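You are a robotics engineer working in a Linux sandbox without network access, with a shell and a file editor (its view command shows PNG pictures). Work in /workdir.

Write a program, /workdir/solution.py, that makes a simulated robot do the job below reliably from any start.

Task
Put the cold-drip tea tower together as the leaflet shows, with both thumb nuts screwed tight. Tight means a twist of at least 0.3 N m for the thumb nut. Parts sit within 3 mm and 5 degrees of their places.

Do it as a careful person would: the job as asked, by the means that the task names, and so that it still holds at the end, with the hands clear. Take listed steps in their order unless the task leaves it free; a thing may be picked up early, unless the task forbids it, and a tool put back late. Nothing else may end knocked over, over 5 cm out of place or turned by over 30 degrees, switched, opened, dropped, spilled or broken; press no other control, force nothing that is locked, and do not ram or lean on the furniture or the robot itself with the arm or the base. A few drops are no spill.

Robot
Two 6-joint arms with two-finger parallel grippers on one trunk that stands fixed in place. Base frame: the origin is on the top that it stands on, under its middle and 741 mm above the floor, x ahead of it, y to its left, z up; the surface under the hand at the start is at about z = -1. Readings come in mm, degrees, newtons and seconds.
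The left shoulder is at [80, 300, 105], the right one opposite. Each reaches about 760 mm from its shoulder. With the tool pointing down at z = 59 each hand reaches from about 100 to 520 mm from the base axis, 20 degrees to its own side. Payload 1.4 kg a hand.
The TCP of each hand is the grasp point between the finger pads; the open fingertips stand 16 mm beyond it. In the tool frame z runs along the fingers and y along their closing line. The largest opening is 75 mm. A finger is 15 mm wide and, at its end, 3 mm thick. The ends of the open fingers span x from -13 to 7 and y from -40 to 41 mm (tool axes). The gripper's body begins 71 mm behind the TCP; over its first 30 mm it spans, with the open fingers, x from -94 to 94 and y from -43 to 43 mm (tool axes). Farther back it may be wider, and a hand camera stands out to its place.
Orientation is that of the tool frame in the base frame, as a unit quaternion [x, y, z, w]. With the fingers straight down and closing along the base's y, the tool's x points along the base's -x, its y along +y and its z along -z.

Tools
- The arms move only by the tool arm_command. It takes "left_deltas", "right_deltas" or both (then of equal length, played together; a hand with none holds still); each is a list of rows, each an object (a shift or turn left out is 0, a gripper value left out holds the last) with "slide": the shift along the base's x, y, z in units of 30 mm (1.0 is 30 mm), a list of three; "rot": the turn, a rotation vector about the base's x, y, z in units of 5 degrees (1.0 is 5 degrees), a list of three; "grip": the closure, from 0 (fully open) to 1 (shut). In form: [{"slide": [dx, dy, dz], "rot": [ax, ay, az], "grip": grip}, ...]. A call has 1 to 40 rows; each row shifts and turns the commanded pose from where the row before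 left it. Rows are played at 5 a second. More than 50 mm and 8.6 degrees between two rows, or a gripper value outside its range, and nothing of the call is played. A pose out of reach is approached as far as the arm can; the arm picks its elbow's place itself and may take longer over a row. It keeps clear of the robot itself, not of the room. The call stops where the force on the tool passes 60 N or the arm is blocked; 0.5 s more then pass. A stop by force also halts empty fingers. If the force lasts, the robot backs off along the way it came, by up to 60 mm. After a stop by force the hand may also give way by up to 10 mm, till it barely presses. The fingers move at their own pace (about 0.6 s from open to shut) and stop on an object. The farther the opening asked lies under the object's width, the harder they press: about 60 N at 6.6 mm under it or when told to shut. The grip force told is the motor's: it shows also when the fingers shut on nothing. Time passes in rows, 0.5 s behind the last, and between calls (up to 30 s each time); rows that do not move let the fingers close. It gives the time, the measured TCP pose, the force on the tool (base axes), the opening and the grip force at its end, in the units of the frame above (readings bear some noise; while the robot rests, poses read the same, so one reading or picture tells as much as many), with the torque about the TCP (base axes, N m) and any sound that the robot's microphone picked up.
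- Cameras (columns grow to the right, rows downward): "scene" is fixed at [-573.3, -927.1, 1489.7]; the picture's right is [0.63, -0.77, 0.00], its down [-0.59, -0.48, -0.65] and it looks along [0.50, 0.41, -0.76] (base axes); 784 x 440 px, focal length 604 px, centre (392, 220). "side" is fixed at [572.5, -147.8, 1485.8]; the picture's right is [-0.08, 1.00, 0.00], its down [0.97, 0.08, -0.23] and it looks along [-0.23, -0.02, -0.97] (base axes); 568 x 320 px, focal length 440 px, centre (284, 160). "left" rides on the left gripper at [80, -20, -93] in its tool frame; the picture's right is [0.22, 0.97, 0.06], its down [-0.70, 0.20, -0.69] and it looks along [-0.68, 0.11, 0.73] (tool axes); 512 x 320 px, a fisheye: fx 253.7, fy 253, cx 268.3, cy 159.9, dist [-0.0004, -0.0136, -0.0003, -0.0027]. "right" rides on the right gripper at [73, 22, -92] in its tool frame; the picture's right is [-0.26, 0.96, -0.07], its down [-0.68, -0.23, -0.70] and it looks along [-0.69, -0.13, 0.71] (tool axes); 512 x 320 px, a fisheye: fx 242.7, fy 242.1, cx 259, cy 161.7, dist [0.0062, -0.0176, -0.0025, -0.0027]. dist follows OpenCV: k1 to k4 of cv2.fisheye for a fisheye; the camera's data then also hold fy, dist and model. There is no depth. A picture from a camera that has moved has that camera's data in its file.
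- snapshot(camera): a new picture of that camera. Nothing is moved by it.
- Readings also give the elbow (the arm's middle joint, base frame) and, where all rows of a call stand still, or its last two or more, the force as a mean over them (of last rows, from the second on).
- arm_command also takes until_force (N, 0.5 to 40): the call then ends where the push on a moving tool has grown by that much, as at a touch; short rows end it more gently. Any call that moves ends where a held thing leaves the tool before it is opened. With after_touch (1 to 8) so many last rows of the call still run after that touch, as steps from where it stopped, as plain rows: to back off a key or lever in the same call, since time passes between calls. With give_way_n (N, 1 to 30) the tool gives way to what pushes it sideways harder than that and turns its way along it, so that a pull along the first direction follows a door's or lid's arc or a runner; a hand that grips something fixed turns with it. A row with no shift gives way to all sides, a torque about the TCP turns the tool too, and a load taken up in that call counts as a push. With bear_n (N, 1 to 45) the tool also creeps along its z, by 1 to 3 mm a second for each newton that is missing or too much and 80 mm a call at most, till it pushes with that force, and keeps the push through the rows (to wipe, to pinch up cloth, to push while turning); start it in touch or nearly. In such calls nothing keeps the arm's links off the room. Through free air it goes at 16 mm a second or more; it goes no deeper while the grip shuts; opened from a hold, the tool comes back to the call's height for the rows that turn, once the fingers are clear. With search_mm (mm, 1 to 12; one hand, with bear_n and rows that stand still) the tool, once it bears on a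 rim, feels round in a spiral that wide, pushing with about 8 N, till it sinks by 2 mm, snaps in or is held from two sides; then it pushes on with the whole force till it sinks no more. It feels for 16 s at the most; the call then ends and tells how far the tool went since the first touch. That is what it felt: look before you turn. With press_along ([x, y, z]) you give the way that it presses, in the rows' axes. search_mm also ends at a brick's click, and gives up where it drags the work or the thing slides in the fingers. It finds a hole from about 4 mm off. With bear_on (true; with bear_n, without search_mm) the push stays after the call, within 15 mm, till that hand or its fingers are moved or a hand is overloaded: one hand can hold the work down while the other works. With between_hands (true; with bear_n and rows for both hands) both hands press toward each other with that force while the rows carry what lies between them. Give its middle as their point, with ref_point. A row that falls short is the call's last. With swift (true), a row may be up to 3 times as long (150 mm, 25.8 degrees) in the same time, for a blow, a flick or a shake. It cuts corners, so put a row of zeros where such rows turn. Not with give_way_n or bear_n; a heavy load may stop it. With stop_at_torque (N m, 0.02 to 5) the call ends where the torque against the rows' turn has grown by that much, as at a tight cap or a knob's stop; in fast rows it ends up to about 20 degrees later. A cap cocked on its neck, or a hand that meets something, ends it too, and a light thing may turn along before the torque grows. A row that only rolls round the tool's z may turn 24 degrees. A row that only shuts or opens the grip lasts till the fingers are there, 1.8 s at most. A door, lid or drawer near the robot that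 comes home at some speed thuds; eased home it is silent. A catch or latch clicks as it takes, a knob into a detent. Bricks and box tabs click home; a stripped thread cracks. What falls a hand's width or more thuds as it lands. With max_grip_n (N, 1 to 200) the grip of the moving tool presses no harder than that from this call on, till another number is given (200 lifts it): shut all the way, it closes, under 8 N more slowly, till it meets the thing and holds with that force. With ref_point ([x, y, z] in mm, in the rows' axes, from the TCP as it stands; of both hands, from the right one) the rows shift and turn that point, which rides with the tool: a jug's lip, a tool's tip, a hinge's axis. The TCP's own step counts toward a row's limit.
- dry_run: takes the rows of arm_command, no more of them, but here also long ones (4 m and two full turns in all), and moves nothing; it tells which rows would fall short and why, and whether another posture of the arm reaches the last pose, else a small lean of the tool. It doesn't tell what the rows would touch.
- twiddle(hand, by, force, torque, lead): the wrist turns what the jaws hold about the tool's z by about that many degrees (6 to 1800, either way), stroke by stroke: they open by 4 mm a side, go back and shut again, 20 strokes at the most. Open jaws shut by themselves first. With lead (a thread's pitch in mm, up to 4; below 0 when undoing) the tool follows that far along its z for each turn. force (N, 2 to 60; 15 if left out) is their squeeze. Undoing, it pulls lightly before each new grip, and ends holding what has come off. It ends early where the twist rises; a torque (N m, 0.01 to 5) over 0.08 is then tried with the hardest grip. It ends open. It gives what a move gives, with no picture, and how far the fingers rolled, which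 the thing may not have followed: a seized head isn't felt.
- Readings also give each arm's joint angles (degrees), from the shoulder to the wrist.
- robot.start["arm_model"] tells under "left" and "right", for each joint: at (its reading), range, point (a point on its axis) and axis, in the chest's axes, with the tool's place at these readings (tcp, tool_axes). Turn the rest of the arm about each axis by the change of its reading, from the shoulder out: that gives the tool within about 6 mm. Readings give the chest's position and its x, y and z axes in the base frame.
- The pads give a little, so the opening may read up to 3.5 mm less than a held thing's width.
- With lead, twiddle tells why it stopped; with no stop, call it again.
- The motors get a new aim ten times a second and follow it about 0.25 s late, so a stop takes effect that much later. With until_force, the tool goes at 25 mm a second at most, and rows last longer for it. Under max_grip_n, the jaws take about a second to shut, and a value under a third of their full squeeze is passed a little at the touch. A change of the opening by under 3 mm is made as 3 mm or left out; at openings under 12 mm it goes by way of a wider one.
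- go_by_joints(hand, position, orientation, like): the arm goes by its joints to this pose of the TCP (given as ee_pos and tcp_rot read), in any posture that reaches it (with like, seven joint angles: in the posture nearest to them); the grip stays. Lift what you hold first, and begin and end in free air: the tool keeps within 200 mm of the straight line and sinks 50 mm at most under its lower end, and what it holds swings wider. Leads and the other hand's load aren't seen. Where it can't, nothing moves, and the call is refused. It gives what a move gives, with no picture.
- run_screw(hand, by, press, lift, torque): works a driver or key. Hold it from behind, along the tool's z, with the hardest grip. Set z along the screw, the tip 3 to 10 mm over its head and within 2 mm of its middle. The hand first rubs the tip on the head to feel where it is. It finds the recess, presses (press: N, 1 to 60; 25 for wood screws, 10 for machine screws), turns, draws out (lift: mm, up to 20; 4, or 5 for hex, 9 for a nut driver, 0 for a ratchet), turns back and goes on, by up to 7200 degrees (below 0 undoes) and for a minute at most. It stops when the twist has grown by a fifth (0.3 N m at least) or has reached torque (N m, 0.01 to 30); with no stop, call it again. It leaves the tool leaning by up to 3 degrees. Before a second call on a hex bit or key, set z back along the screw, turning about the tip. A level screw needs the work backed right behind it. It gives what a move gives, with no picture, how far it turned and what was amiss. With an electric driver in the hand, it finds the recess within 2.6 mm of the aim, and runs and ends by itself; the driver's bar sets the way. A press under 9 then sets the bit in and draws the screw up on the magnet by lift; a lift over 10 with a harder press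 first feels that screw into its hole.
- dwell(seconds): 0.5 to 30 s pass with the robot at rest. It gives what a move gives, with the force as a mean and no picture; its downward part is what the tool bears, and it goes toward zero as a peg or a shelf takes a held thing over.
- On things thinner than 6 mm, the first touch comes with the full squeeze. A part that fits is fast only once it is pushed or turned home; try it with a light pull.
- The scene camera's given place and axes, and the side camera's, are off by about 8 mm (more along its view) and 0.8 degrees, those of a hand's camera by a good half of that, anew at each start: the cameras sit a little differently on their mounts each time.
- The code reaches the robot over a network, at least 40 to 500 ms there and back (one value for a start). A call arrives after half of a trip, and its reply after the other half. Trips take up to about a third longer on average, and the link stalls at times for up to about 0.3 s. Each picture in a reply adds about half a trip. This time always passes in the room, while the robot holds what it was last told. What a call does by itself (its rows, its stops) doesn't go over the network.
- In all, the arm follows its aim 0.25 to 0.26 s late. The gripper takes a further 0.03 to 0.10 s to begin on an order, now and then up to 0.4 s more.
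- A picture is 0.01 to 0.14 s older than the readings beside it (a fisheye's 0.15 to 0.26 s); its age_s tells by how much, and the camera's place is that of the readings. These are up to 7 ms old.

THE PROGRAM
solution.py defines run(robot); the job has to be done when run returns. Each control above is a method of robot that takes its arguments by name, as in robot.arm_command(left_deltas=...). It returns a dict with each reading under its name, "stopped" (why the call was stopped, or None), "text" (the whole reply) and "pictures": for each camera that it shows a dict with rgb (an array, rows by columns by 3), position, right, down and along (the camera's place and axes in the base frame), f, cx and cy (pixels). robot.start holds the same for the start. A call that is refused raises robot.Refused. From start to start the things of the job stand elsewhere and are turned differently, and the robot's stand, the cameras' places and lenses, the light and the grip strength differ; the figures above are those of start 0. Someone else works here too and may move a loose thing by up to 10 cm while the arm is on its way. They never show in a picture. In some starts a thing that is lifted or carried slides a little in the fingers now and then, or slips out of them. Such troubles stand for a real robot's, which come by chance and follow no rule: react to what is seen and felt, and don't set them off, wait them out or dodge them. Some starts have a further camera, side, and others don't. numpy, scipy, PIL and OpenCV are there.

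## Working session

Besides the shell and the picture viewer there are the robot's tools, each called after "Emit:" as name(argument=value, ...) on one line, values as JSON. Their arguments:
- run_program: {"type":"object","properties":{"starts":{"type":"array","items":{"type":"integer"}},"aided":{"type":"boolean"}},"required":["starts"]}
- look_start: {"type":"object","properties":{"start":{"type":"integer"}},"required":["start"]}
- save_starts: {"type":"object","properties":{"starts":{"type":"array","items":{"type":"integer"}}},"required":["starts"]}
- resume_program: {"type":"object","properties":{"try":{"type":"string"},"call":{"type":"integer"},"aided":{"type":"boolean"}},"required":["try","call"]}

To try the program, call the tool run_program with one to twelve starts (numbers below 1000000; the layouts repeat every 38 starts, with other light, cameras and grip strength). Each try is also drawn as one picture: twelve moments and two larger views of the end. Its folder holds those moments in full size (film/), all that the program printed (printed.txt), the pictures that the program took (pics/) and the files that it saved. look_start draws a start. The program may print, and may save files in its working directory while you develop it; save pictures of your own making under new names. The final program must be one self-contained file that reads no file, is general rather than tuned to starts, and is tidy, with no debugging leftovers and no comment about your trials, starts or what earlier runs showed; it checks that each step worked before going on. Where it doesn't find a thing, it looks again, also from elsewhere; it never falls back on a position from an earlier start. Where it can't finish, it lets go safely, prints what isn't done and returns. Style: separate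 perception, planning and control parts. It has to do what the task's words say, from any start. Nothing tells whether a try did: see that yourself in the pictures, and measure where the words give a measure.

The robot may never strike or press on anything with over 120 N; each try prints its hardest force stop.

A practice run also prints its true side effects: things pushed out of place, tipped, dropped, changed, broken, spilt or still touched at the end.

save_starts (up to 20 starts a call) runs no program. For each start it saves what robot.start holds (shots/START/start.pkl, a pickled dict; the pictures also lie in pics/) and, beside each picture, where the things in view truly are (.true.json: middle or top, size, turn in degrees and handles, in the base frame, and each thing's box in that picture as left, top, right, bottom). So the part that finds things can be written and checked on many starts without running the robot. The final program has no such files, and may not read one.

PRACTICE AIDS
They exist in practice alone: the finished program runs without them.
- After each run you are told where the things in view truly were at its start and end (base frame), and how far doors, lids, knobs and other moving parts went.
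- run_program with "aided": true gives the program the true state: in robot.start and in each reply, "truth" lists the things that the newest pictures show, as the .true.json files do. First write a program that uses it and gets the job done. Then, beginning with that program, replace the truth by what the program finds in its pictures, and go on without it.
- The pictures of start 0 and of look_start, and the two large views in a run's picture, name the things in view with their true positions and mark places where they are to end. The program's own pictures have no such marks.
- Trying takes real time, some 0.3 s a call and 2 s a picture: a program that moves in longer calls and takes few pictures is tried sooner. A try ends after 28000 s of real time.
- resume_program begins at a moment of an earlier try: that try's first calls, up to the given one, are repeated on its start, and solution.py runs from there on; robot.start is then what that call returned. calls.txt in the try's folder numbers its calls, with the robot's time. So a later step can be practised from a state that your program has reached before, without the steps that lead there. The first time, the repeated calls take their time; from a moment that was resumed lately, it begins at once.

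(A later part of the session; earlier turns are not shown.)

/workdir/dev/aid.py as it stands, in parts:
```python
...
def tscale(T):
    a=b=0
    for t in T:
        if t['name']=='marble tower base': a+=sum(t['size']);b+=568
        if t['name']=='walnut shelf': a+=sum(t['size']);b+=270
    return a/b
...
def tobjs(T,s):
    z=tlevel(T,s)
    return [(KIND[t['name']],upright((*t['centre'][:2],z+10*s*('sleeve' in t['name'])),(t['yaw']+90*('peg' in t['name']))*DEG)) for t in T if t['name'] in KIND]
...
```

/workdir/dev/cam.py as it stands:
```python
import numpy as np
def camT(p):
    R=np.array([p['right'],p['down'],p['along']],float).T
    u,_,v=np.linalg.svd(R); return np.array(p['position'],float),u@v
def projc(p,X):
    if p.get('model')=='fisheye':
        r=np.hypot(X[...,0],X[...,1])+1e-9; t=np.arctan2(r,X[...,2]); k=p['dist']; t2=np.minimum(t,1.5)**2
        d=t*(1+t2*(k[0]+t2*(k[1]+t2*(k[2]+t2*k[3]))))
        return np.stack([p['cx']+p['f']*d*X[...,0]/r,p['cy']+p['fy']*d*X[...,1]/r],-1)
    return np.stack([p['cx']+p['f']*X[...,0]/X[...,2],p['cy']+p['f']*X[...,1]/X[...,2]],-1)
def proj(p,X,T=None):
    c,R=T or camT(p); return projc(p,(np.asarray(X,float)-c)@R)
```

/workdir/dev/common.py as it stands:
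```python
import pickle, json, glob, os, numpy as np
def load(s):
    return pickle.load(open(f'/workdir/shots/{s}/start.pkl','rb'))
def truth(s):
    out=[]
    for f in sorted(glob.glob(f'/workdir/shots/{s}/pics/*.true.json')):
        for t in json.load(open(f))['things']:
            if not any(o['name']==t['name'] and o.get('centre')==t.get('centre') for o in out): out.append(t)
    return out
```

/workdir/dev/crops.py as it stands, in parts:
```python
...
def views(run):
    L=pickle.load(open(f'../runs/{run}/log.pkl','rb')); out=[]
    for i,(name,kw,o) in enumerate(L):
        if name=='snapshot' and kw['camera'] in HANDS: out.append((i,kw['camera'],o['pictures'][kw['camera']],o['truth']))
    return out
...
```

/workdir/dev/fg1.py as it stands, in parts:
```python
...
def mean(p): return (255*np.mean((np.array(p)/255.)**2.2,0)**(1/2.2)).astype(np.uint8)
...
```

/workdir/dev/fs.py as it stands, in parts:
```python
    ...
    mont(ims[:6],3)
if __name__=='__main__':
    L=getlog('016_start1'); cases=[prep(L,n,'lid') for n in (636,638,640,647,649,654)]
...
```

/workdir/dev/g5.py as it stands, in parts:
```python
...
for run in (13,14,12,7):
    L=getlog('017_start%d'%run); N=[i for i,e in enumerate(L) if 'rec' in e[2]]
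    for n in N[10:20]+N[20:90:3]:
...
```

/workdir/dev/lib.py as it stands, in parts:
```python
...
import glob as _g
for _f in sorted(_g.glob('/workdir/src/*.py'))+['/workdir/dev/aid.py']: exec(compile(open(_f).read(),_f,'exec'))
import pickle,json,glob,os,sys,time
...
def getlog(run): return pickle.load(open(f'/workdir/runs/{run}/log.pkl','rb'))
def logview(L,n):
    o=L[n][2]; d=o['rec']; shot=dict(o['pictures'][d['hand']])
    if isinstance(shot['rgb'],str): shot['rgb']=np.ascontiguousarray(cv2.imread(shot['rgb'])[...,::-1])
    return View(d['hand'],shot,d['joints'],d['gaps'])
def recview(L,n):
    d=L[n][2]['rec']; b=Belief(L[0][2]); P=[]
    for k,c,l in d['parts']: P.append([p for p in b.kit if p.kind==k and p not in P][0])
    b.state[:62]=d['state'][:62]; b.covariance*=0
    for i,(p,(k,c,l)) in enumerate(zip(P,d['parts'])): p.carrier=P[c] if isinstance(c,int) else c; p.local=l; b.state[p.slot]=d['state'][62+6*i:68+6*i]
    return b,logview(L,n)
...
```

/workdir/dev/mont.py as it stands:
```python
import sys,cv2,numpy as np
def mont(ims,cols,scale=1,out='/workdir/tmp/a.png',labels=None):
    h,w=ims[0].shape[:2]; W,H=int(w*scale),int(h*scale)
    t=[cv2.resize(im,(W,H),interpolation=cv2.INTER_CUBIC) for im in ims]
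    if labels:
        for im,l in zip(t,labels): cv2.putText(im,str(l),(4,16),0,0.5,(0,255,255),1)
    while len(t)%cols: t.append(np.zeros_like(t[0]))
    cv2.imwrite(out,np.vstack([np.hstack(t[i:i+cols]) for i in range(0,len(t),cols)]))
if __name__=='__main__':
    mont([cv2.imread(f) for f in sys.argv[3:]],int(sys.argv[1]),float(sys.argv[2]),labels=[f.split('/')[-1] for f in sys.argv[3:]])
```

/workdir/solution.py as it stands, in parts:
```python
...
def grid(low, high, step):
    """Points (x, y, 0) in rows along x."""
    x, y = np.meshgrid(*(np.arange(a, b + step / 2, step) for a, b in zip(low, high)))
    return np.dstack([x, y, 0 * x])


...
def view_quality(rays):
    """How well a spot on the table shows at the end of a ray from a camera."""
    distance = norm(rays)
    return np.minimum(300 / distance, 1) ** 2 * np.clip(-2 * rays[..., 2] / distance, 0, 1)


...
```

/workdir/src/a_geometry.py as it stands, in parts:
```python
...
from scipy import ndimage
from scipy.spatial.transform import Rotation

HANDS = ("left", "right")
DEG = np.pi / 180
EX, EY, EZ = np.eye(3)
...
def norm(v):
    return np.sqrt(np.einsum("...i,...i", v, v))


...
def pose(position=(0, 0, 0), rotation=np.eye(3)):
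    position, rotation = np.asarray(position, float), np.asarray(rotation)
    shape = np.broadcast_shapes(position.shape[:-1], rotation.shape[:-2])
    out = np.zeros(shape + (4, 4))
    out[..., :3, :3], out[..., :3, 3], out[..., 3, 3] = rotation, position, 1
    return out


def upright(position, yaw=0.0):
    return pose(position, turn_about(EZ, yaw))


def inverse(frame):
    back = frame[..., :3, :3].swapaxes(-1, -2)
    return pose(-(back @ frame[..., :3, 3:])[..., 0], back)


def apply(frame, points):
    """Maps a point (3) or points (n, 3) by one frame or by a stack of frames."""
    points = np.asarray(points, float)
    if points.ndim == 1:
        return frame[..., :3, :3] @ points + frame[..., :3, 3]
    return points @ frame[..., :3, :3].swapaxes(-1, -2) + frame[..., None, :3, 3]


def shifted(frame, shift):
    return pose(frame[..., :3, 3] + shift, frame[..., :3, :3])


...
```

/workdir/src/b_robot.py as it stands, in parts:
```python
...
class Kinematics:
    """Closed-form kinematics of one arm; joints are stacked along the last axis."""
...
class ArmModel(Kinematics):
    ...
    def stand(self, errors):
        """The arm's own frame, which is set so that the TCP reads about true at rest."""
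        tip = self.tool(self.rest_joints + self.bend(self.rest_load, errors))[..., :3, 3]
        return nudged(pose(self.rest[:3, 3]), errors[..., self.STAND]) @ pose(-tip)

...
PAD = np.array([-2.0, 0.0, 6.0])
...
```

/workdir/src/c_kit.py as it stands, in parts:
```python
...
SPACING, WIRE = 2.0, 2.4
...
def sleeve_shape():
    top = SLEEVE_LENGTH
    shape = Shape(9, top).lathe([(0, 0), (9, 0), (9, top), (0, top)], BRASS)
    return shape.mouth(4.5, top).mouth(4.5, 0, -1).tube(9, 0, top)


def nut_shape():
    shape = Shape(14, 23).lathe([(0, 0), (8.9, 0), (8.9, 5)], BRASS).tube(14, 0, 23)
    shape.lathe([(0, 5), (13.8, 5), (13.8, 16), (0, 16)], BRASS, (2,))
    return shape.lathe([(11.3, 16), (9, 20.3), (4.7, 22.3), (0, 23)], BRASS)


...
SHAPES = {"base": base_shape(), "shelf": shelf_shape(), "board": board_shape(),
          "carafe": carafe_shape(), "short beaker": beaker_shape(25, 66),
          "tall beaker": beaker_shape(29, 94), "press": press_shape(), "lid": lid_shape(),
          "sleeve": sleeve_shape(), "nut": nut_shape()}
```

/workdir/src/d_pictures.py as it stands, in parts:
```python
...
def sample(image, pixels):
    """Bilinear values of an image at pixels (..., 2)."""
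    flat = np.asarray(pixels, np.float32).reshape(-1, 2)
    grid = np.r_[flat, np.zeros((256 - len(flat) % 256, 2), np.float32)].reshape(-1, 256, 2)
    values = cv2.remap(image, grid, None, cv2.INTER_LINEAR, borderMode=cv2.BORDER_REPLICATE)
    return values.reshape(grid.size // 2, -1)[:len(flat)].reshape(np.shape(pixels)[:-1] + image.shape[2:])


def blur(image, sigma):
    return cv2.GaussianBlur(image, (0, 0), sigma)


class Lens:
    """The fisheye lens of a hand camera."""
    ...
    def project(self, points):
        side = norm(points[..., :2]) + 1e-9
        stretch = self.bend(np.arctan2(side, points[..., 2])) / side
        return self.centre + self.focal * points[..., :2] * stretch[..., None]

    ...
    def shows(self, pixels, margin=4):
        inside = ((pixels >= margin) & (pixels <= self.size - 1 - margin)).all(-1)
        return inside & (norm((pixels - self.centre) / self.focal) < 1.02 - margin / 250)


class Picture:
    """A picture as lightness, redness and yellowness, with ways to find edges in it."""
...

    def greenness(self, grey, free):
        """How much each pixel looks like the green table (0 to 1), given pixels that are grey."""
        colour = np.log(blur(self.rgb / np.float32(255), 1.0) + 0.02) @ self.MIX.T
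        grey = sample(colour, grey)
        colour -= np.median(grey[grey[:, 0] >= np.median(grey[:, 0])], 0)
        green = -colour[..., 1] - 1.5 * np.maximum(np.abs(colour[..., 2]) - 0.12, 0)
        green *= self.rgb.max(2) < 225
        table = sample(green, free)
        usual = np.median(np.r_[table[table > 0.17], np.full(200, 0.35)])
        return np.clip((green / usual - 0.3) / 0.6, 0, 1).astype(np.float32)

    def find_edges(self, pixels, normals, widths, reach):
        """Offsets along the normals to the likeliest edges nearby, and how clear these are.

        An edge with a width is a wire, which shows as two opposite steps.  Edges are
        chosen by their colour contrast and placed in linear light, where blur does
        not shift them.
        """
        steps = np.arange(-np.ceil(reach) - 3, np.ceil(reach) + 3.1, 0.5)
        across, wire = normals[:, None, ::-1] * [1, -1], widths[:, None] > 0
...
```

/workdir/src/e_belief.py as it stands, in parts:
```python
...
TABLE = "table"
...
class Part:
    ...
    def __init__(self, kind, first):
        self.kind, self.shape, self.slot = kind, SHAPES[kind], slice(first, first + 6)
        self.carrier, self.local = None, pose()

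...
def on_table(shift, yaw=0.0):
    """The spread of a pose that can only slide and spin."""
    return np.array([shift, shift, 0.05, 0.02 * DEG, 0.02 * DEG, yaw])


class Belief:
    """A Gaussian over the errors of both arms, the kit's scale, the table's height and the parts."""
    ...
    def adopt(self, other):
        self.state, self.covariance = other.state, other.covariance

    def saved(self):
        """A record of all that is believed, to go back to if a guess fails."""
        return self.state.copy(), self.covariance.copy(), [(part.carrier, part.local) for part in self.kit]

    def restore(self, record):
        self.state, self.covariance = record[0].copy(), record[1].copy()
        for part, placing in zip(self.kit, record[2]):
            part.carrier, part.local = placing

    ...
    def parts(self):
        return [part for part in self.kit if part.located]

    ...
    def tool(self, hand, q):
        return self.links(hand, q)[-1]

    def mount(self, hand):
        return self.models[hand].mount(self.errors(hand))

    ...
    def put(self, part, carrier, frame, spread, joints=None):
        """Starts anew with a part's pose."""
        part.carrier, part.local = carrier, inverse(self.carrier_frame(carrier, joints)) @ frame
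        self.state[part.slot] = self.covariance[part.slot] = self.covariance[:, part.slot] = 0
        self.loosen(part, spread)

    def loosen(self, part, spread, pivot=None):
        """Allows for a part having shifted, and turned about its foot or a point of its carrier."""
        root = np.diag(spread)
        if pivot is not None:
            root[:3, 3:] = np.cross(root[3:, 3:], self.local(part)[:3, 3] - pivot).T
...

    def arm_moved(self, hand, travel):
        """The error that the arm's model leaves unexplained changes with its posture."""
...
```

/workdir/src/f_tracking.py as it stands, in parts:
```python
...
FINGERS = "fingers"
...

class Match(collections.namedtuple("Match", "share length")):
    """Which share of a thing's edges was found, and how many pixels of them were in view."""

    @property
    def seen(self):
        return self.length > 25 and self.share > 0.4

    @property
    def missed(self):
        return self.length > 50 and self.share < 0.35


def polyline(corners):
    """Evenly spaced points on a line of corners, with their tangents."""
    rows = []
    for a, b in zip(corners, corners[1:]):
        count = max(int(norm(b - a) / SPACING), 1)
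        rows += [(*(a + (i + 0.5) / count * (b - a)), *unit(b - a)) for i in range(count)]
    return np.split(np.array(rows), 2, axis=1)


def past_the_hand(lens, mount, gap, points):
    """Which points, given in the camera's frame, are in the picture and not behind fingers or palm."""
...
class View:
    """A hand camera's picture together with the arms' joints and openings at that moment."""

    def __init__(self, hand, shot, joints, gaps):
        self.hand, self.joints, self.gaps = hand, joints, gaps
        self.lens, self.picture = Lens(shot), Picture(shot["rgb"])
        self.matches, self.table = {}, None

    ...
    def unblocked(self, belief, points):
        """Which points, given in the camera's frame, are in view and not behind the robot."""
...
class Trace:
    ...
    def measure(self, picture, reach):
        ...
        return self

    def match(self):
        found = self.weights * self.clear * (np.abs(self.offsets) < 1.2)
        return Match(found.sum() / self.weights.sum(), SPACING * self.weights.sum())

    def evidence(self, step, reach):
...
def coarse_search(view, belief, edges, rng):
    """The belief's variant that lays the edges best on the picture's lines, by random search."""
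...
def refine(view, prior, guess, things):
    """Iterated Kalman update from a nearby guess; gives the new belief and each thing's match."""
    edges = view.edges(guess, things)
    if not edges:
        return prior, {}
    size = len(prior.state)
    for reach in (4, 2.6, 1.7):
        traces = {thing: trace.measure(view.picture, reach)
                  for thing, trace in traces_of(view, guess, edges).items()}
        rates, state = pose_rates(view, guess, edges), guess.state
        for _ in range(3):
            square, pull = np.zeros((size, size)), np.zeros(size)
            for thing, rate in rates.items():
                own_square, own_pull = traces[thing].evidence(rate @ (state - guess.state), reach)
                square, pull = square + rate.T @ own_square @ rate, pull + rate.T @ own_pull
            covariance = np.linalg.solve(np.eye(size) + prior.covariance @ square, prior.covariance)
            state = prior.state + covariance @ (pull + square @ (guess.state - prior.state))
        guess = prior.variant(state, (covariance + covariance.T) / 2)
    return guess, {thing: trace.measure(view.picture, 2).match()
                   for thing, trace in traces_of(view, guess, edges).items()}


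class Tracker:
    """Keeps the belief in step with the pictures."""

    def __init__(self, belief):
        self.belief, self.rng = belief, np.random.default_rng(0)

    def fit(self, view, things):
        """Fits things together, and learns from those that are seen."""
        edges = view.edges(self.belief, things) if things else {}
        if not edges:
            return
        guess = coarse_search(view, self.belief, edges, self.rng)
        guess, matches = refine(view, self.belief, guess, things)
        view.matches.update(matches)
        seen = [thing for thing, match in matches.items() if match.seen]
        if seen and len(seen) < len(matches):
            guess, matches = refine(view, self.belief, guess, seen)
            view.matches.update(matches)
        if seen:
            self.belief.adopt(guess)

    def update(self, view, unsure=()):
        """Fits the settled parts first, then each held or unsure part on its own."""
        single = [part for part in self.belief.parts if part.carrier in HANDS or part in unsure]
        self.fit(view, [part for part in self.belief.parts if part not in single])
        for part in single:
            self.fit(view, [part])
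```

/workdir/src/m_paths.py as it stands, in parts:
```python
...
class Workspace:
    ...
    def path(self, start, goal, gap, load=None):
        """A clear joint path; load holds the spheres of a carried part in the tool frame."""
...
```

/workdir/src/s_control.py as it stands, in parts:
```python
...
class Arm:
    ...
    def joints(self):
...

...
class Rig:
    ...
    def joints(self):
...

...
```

```bash
cd /workdir; python - <<'E'
def sub(p,*pairs):
    s=open(p).read()
    for a,b in pairs:
        assert a in s,(p,a); s=s.replace(a,b)
    open(p,'w').write(s)
def cut(p,a,b,new):
    s=open(p).read(); i=s.index(a); j=s.index(b,i) if b else len(s); open(p,'w').write(s[:i]+new+s[j:])
open('dev/ed.py','w').write('''def sub(p,*pairs):
    p='/workdir/'+p; s=open(p).read()
    for a,b in pairs:
        assert a in s,(p,a); s=s.replace(a,b)
    open(p,'w').write(s)
def cut(p,a,b,new):
    p='/workdir/'+p; s=open(p).read(); i=s.index(a); j=s.index(b,i) if b else len(s); open(p,'w').write(s[:i]+new+s[j:])
''')
sub('src/c_kit.py',('''          "sleeve": sleeve_shape(), "nut": nut_shape()}
''','''          "sleeve": sleeve_shape(), "nut": nut_shape()}
# The share of each kind's edges that a picture shows clearly; glass and polished metal show fewer.
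CLARITY = {"base": 0.85, "shelf": 0.87, "board": 0.82, "carafe": 0.62, "short beaker": 0.65,
           "tall beaker": 0.68, "press": 0.75, "lid": 0.72, "sleeve": 0.75, "nut": 0.72}
'''))
cut('src/d_pictures.py','    def greenness','    def find_edges','''    def bareness(self, grey, free):
        """How much each pixel looks like a green or blue table top (0 to 1), given pixels that are grey."""
        colour = np.log(blur(self.rgb / np.float32(255), 1.0) + 0.02) @ self.MIX.T
        grey = sample(colour, grey)
        colour -= np.median(grey[grey[:, 0] >= np.median(grey[:, 0])], 0)
        green = -colour[..., 1] - 1.5 * np.maximum(np.abs(colour[..., 2]) - 0.12, 0)
        table = sample(green, free)
        usual = np.median(np.r_[table[table > 0.17], np.full(200, 0.35)])
        bare = np.maximum((green / usual - 0.3) / 0.6, (-colour[..., 2] - 0.3) / 0.15)
        return np.float32(np.clip(bare, 0, 1) * (self.rgb[..., :2].max(2) < 225))

''')
cut('src/f_tracking.py','class Match','def polyline','''class Match(collections.namedtuple("Match", "share length")):
    """How well a thing's edges were found (1 is as usual), and how many pixels of them were in view."""

    @property
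    def seen(self):
        return self.length > 25 and self.share > 0.56

    @property
    def missed(self):
        return self.length > 50 and self.share < 0.45

    @staticmethod
    def pooled(matches):
        length = sum(match.length for match in matches)
        return Match(sum(match.share * match.length for match in matches) / max(length, 1), length)


''')
sub('src/f_tracking.py',('''    def __init__(self, hand, shot, joints, gaps):
        self.hand, self.joints, self.gaps = hand, joints, gaps
        self.lens, self.picture = Lens(shot), Picture(shot["rgb"])
''','''    def __init__(self, hand, lens, joints, gaps, picture=None):
        self.hand, self.lens, self.joints, self.gaps, self.picture = hand, lens, joints, gaps, picture
'''),('''    def match(self):
        found = self.weights * self.clear * (np.abs(self.offsets) < 1.2)
        return Match(found.sum() / self.weights.sum(), SPACING * self.weights.sum())
''','''    def match(self, clarity):
        found = self.weights * self.clear * (np.abs(self.offsets) < 1.2)
        return Match(found.sum() / self.weights.sum() / clarity, SPACING * self.weights.sum())
'''),('''trace.measure(view.picture, 2).match()''','''trace.measure(view.picture, 2).match(0.7 if thing == FINGERS else CLARITY[thing.kind])'''))
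cut('src/f_tracking.py','class Tracker',None,'''class Tracker:
    """Keeps the belief in step with the pictures."""

    CREPT = np.array([0.2, 0.05, 0.2, 0.1 * DEG, 0.4 * DEG, 0.1 * DEG])
    SLID = np.array([4, 0.5, 4, 1.5 * DEG, 6 * DEG, 1.5 * DEG])

    def __init__(self, belief):
        self.belief, self.rng = belief, np.random.default_rng(0)

    def fit(self, view, things):
        """Fits things together, and learns from those that are seen."""
        view.matches.update(dict.fromkeys(things, Match(0, 0)))
        edges = view.edges(self.belief, things) if things else {}
        if not edges:
            return
        guess = coarse_search(view, self.belief, edges, self.rng)
        guess, matches = refine(view, self.belief, guess, things)
        view.matches.update(matches)
        seen = [thing for thing, match in matches.items() if match.seen]
        if seen and len(seen) < len(matches):
            guess, matches = refine(view, self.belief, guess, seen)
            view.matches.update(matches)
        if seen:
            self.belief.adopt(guess)

    def changes(self, view, part):
        """What may have happened to a part, the likeliest first: a shift, a spread and its pivot."""
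        if part.carrier in HANDS:
            down = -self.belief.tool(part.carrier, view.joints[part.carrier])[2, :3] * [1, 0, 1]
            return [(0, self.CREPT, PAD)] + [(depth * down, self.SLID, PAD) for depth in (0, 8, 16, 24, 32)]
        if part.carrier == TABLE:
            return [(0, spread, None) for spread in (np.zeros(6), on_table(3, 2 * DEG), on_table(12, 6 * DEG))]
        return [(0, np.zeros(6), None)]

    def follow(self, view, part):
        """Fits a part with what it carries, taking a change for true only if it fits clearly better."""
        belief, best = self.belief, None
        group, before = [each for each in belief.parts if part in (each, each.carrier)], belief.saved()
        for shift, spread, pivot in self.changes(view, part):
            belief.restore(before)
            part.local = shifted(part.local, shift)
            belief.loosen(part, spread, pivot)
            self.fit(view, group)
            match = Match.pooled([view.match(each) for each in group])
            if best is None or (match.share > max(best[0].share + 0.15, 0.7) and match.length > 80):
                best = match, belief.saved(), dict(view.matches)
            if best[0].share > 0.85 or best[0].length < 80:
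                break
        belief.restore(best[1])
        view.matches = best[2]

    def update(self, view, unsure=()):
        """Fits the parts that lie about, then the tower and each held or unsure part."""
        belief = self.belief
        single = [part for part in belief.parts if part is belief.base or part.carrier in HANDS or part in unsure]
        self.fit(view, [part for part in belief.parts if part.carrier == TABLE and part not in single])
        for part in single:
            self.follow(view, part)
        for part in belief.parts:
            part.misses = 0 if view.match(part).seen else part.misses + view.match(part).missed
''')
sub('src/e_belief.py',("self.carrier, self.local = None, pose()","self.carrier, self.local, self.misses = None, pose(), 0"),
('''        self.state[part.slot] = self.covariance[part.slot]''','''        part.misses = self.state[part.slot] = self.covariance[part.slot]'''))
E
cat > src/g_finding.py <<'E'


# =============================================================================
# Perception: finding parts on the table
# =============================================================================

def grid(low, high, step):
    """Points (x, y, 0) in rows along x."""
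    x, y = np.meshgrid(*(np.arange(a, b + step / 2, step) for a, b in zip(low, high)))
    return np.dstack([x, y, 0 * x])


CELL = 4.0
CELLS = grid((-80, -900), (800, 900), CELL)
ARM_PLATES = (np.abs(CELLS[..., 0] - 60) < 44) & (np.abs(np.abs(CELLS[..., 1]) - 300) < 110)
BOARD_SPOTS = grid((-45, -9), (45, 9), 18).reshape(-1, 3) + 10 * EZ


def at_cells(image, points):
    """The values that a map of the table has under some points."""
    return sample(np.asarray(image, np.float32), (points - CELLS[0, 0])[..., :2] / CELL)


def view_quality(rays):
    """How well a spot on the table shows at the end of a ray from a camera."""
    distance = norm(rays)
    return np.minimum(300 / distance, 1.3) ** 2 * np.clip(-2 * rays[..., 2] / distance, 0, 1)


def top_view(belief, view):
    """For each cell of the table, how bare it looks and how well it is in view."""
    camera = view.camera(belief)
    if view.table is None:
        pixels = grid((0, 0), view.lens.size, 4)[..., :2]
        rays = view.lens.rays(pixels)
        depth = (camera[2, 3] - belief.level) / np.maximum(-rays @ camera[2, :3], 0.1)
        free = view.unblocked(belief, rays * depth[..., None])
        hand = ~past_the_hand(view.lens, belief.mount(view.hand), view.gaps[view.hand], rays)
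        hand = ndimage.binary_erosion(hand & view.lens.shows(pixels), iterations=3)
        view.table = view.picture.bareness(pixels[hand], pixels[free]), np.float32(free)
    bare, free = view.table
    spots = CELLS + (belief.level + 8) * EZ
    pixels = view.lens.project(apply(inverse(camera), spots))
    shown = (sample(free, pixels / 4) > 0.99) & ~ARM_PLATES
    return sample(bare, pixels), shown * view_quality(spots - camera[:3, 3])


def beside_parts(belief, parts, points):
    """The level distance from points on the table to the nearest of some parts that stand on it."""
    flat, best = points.reshape(-1, 3) * [1, 1, 0], np.full(points.shape[:-1], 999.0)
    for part in parts:
        frame = belief.frame(part)
        local = apply(inverse(frame), flat + (frame[2, 3] + 4) * EZ) / belief.scale
        best = np.minimum(best, belief.scale * part.shape.distance(local).reshape(best.shape))
    return best


class Finder:
    """Looks for parts in a set of views: first as blots on the bare table, then by their edges."""

    def __init__(self, tracker, views):
        self.tracker, self.belief, self.views = tracker, tracker.belief, views
        looks, self.qualities = np.swapaxes([top_view(self.belief, view) for view in views], 0, 1)
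        self.cover = self.qualities.sum(0)
        self.bare = (looks * self.qualities).sum(0) / (self.cover + 1e-6)
        self.apart = beside_parts(self.belief, [p for p in self.belief.parts if p.carrier == TABLE], CELLS)

    def blot_scores(self, inside, around):
        """How much the table is covered under one mask and bare under another, about each cell."""
        known, means = (self.cover > 0.08) & (self.apart > 3), []
        for mask, otherwise in ((inside, 1), (around, 0.4)):
            total, share = (cv2.filter2D(np.float32(image), -1, mask / mask.sum())
                            for image in (known * self.bare, known))
            means.append((total + 0.4 * (1 - share) * otherwise) / (0.4 + 0.6 * share))
        inner, outer = means
        return (outer - inner) * (1 - inner) * outer ** 2 * (self.apart > 8)

    def peaks(self, scores, yaws, most):
        best, which = np.max(scores, 0), np.argmax(scores, 0)
        cells = np.argwhere((best == ndimage.maximum_filter(best, 13)) & (best > 0.03))
        return [upright(CELLS[cell] + self.belief.level * EZ, yaws[which[cell]])
                for cell in sorted(map(tuple, cells), key=lambda cell: -best[cell])[:most]]

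    def guesses(self, kind):
        """Poses at which a kind of part might stand."""
        shape, scale = SHAPES[kind], self.belief.scale
        window = grid((-140, -140), (140, 140), CELL) / scale
        if shape.radius > 50:
            yaws, rim = np.arange(0, 180, 4) * DEG, 14 if kind == "base" else 6
            away = [shape.distance(apply(upright(4 * EZ, -yaw), window)).T for yaw in yaws]
            return self.peaks([self.blot_scores(d <= 0, (d > rim) & (d < rim + 14)) for d in away], yaws, 4)
        away = norm(window)
        frames = self.peaks([self.blot_scores(away < r, (away > 1.7 * r) & (away < 1.7 * r + 14))
                             for r in (12, 17, 22)], [0, 0, 0], 10)
        for board in self.belief.parts:
            if (board.kind, kind) == ("board", "sleeve"):
                frames += list(self.belief.frame(board) @ pose(BOARD_SPOTS * scale))
        return frames

    def try_at(self, part, frame):
        """Fits a part near a pose in the views that show it best, and tells how well it fits."""
        spots = frame[:3, 3] + part.shape.radius * grid((-0.6, -0.6), (0.6, 0.6), 0.3)
        quality = np.array([at_cells(each, spots).mean() for each in self.qualities])
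        wide, matches = part is self.belief.base, [Match(0, 25)]
        self.belief.put(part, TABLE, frame, on_table(12 if wide else 5, 4 * DEG * (part.shape.radius > 50)))
        for i in np.argsort(-quality)[:min((quality > 0.03).sum(), 8 if wide else 3)]:
            self.belief.arm_moved(self.views[i].hand, np.inf)
            self.tracker.fit(self.views[i], [part])
            matches.append(self.views[i].match(part))
            if Match.pooled(matches[1:]).share < 0.36 and matches[-1].missed:
                break
        return Match.pooled(matches).share

    def locate(self, parts):
        """Tries each kind at each guess, and shares out the sites so that the parts fit best."""
        record, sites, gains = self.belief.saved(), [], collections.defaultdict(float)
        for part in {part.kind: part for part in parts}.values():
            for guess in self.guesses(part.kind):
                gain = (self.try_at(part, guess) - 0.62) * (1 if part.kind in ("nut", "lid") else 2)
                frame = self.belief.frame(part)
                self.belief.restore(record)
                if gain > 0:
                    site = next((i for i, frames in enumerate(sites)
                                 if any(norm((frame - other)[:2, 3]) < 16 for other in frames.values())), len(sites))
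                    sites += [{}] * (site == len(sites))
                    if gain > gains[part.kind, site]:
                        gains[part.kind, site], sites[site][part.kind] = gain, frame
        table = np.array([[gains[part.kind, site] for site in range(len(sites))] for part in parts])
        for i, site in zip(*linear_sum_assignment(table.reshape(len(parts), len(sites)), maximize=True)):
            if table[i, site] > 0:
                self.try_at(parts[i], sites[site][parts[i].kind])
E
cat > src/h_terrain.py <<'E'


# =============================================================================
# Perception: where other things may stand
# =============================================================================

ROBOT_GROUND = (ARM_PLATES | (CELLS[..., 0] < 20) | (norm(CELLS) < 90)
                | np.any([norm(CELLS - Kinematics(hand).foot) < 115 for hand in HANDS], 0))


def depth_in(region):
    """How far each cell lies inside a region."""
    return CELL * ndimage.distance_transform_edt(region) if not region.all() else np.full(region.shape, 999.0)


class Heap:
    """A region of the table in which things may stand: up to one height at its rim, another inside."""

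    SLOPE = 2.2

    def __init__(self, region, rim, top):
        region = region & ~ROBOT_GROUND
        self.side, self.rim, self.top = np.float32(depth_in(~region) - depth_in(region)), rim, top

    def distance(self, points):
        side, z = at_cells(self.side, points), points[..., 2]
        return np.max([side, (z - self.rim + self.SLOPE * side) / np.hypot(1, self.SLOPE), z - self.top], 0)


def unknown_room():
    return Heap(True, 260, 295)


def measured_room(finder, least_radius):
    """Whatever covers the table and is neither a part nor narrower than a disc of some radius."""
    covered = ((finder.bare < 0.4) | (finder.cover < 0.05)) & (finder.apart > 12) & ~ROBOT_GROUND
    cores = depth_in(covered) > least_radius
    return Heap(covered & (depth_in(~cores) < 1.5 * least_radius), 150, 295)
E
python - <<'E'
import sys; sys.path.insert(0,'/workdir/dev')
from ed import *
sub('src/a_geometry.py',("from scipy.spatial","from scipy.optimize import linear_sum_assignment\nfrom scipy.spatial"))
sub('dev/lib.py',("View(d['hand'],shot,d['joints'],d['gaps'])","View(d['hand'],Lens(shot),d['joints'],d['gaps'],Picture(shot['rgb']))"))
E
cat > dev/g3.py <<'E'
from lib import *
np.set_printoptions(precision=1)
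def report(b,T):
    O=tobjs(T,tscale(T)); out=[]
    for p in b.kit:
        if not p.located: out.append(p.kind+':MISSING'); continue
        k,G=min(O,key=lambda o:norm(o[1][:2,3]-b.frame(p)[:2,3])+5*(o[0]!=p.kind)); d=norm(G[:2,3]-b.frame(p)[:2,3])
        out.append('%.0f'%d if k==p.kind and d<12 else '%s:WRONG(%s %.0f)'%(p.kind,k,d))
    return ' '.join(out)
def detect(L,N):
    s0=L[0][2]; b=Belief(s0); tr=Tracker(b); t0=time.time()
    J={h:b.models[h].rest_joints for h in HANDS}
    for h in HANDS: tr.fit(View(h,Lens(s0['pictures'][h]),J,dict(left=75,right=75),Picture(s0['pictures'][h]['rgb'])),[FINGERS])
    V=[logview(L,n) for n in N]
    for group in (b.kit[:1],b.kit[1:4],b.kit[4:]): Finder(tr,V).locate(group)
    print(len(N),'time %.0f'%(time.time()-t0),report(b,s0['truth'])); return b,V
if __name__=='__main__':
  for run in sys.argv[1:]:
    L=getlog('017_start'+run); N=[i for i,e in enumerate(L) if 'rec' in e[2]]; print(run); detect(L,N[:10]); detect(L,N[:20])
E
cd dev; python g3.py 3 7 11 12 > ../tmp/o1 & cd /workdir/dev; python g3.py 13 14 16 18 > ../tmp/o2; wait; cat ../tmp/o1 ../tmp/o2
```

```text
3
10 time 19 3 4 6 5 5 6 4 2 short beaker:MISSING 4 4 4 nut:WRONG(short beaker 3)
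20 time 22 2 2 4 3 3 3 1 2 2 3 carafe:MISSING 4 nut:MISSING
7
10 time 20 1 0 1 1 1 1 1 1 1 2 4 3 3
20 time 21 1 1 1 2 1 2 0 3 2 2 carafe:MISSING 2 3
11
10 time 19 0 1 1 board:MISSING sleeve:MISSING sleeve:MISSING 1 1 1 1 1 1 1
20 time 23 1 1 1 2 1 2 2 2 1 2 2 2 nut:MISSING
12
10 time 20 1 2 2 2 2 2 1 1 1 1 1 2 0
20 time 21 1 2 1 2 1 1 1 1 2 2 carafe:MISSING 2 1
13
10 time 21 1 3 2 3 3 4 1 1 2 1 1 1 1
20 time 23 1 1 1 2 1 1 2 1 0 2 carafe:MISSING 1 1
14
10 time 20 2 2 4 board:MISSING sleeve:MISSING sleeve:MISSING 4 2 3 3 3 2 3
20 time 23 2 3 3 board:WRONG(sleeve 20) 3 3 1 2 3 3 1 2 2
16
10 time 21 2 1 1 1 1 1 3 3 2 2 3 2 2
20 time 23 1 1 2 1 1 1 3 2 1 0 3 2 1
18
10 time 21 2 2 2 2 3 3 1 1 short beaker:MISSING 0 0 1 3
20 time 23 1 3 3 2 3 2 1 1 1 2 2 2 3
```

```bash
cd /workdir/dev; python - <<'E'
from ed import *
sub('src/d_pictures.py',('''        bare = np.maximum((green / usual - 0.3) / 0.6, (-colour[..., 2] - 0.3) / 0.15)
        return np.float32(np.clip(bare, 0, 1) * (self.rgb[..., :2].max(2) < 225))''','''        bare = np.maximum((green / usual - 0.3) / 0.6, np.minimum((-colour[..., 2] - 0.3) / 0.15, 1))
        return np.float32(np.clip(bare, 0, 2) * (self.rgb[..., :2].max(2) < 225))'''),("table top (0 to 1), given","table top (about 1), given"))
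sub('src/g_finding.py',("return (outer - inner) * (1 - inner) * outer ** 2 * (self.apart > 8)","return np.maximum(1 - inner / (outer + 0.01), 0) ** 2 * np.minimum(outer, 1) ** 4 * (self.apart > 8)"),("((inside, 1), (around, 0.4))","((inside, 1.3), (around, 0.5))"))
E
cat > g6.py <<'E'
from lib import *
ims=[]
for run in sys.argv[1:]:
    L=getlog('017_start'+run); N=[i for i,e in enumerate(L) if 'rec' in e[2]][:20]; b,_=recview(L,N[19]); P={p:b.frame(p) for p in b.parts}
    for p in b.kit[4:]: p.carrier=None
    f=Finder(Tracker(b),[logview(L,n) for n in N]); G=np.clip(f.bare/1.6,0,1); im=np.uint8(255*np.dstack([G,G,G])); im[f.cover<.08]=(120,0,0); im=cv2.resize(im,None,fx=2,fy=2).transpose(1,0,2)[::-1,::-1].copy()
    for i,F in enumerate(f.guesses('nut')):
        u=np.int32([(900-F[1,3])/2,(800-F[0,3])/2]); cv2.putText(im,str(i),u+[8,0],0,.5,(0,0,255)); cv2.circle(im,u,2,(0,0,255))
    ims.append(im[50:400,80:-80])
mont(ims,2,1)
E
python g6.py 3 7 11 12 13 14
```

```text
(no output)
```

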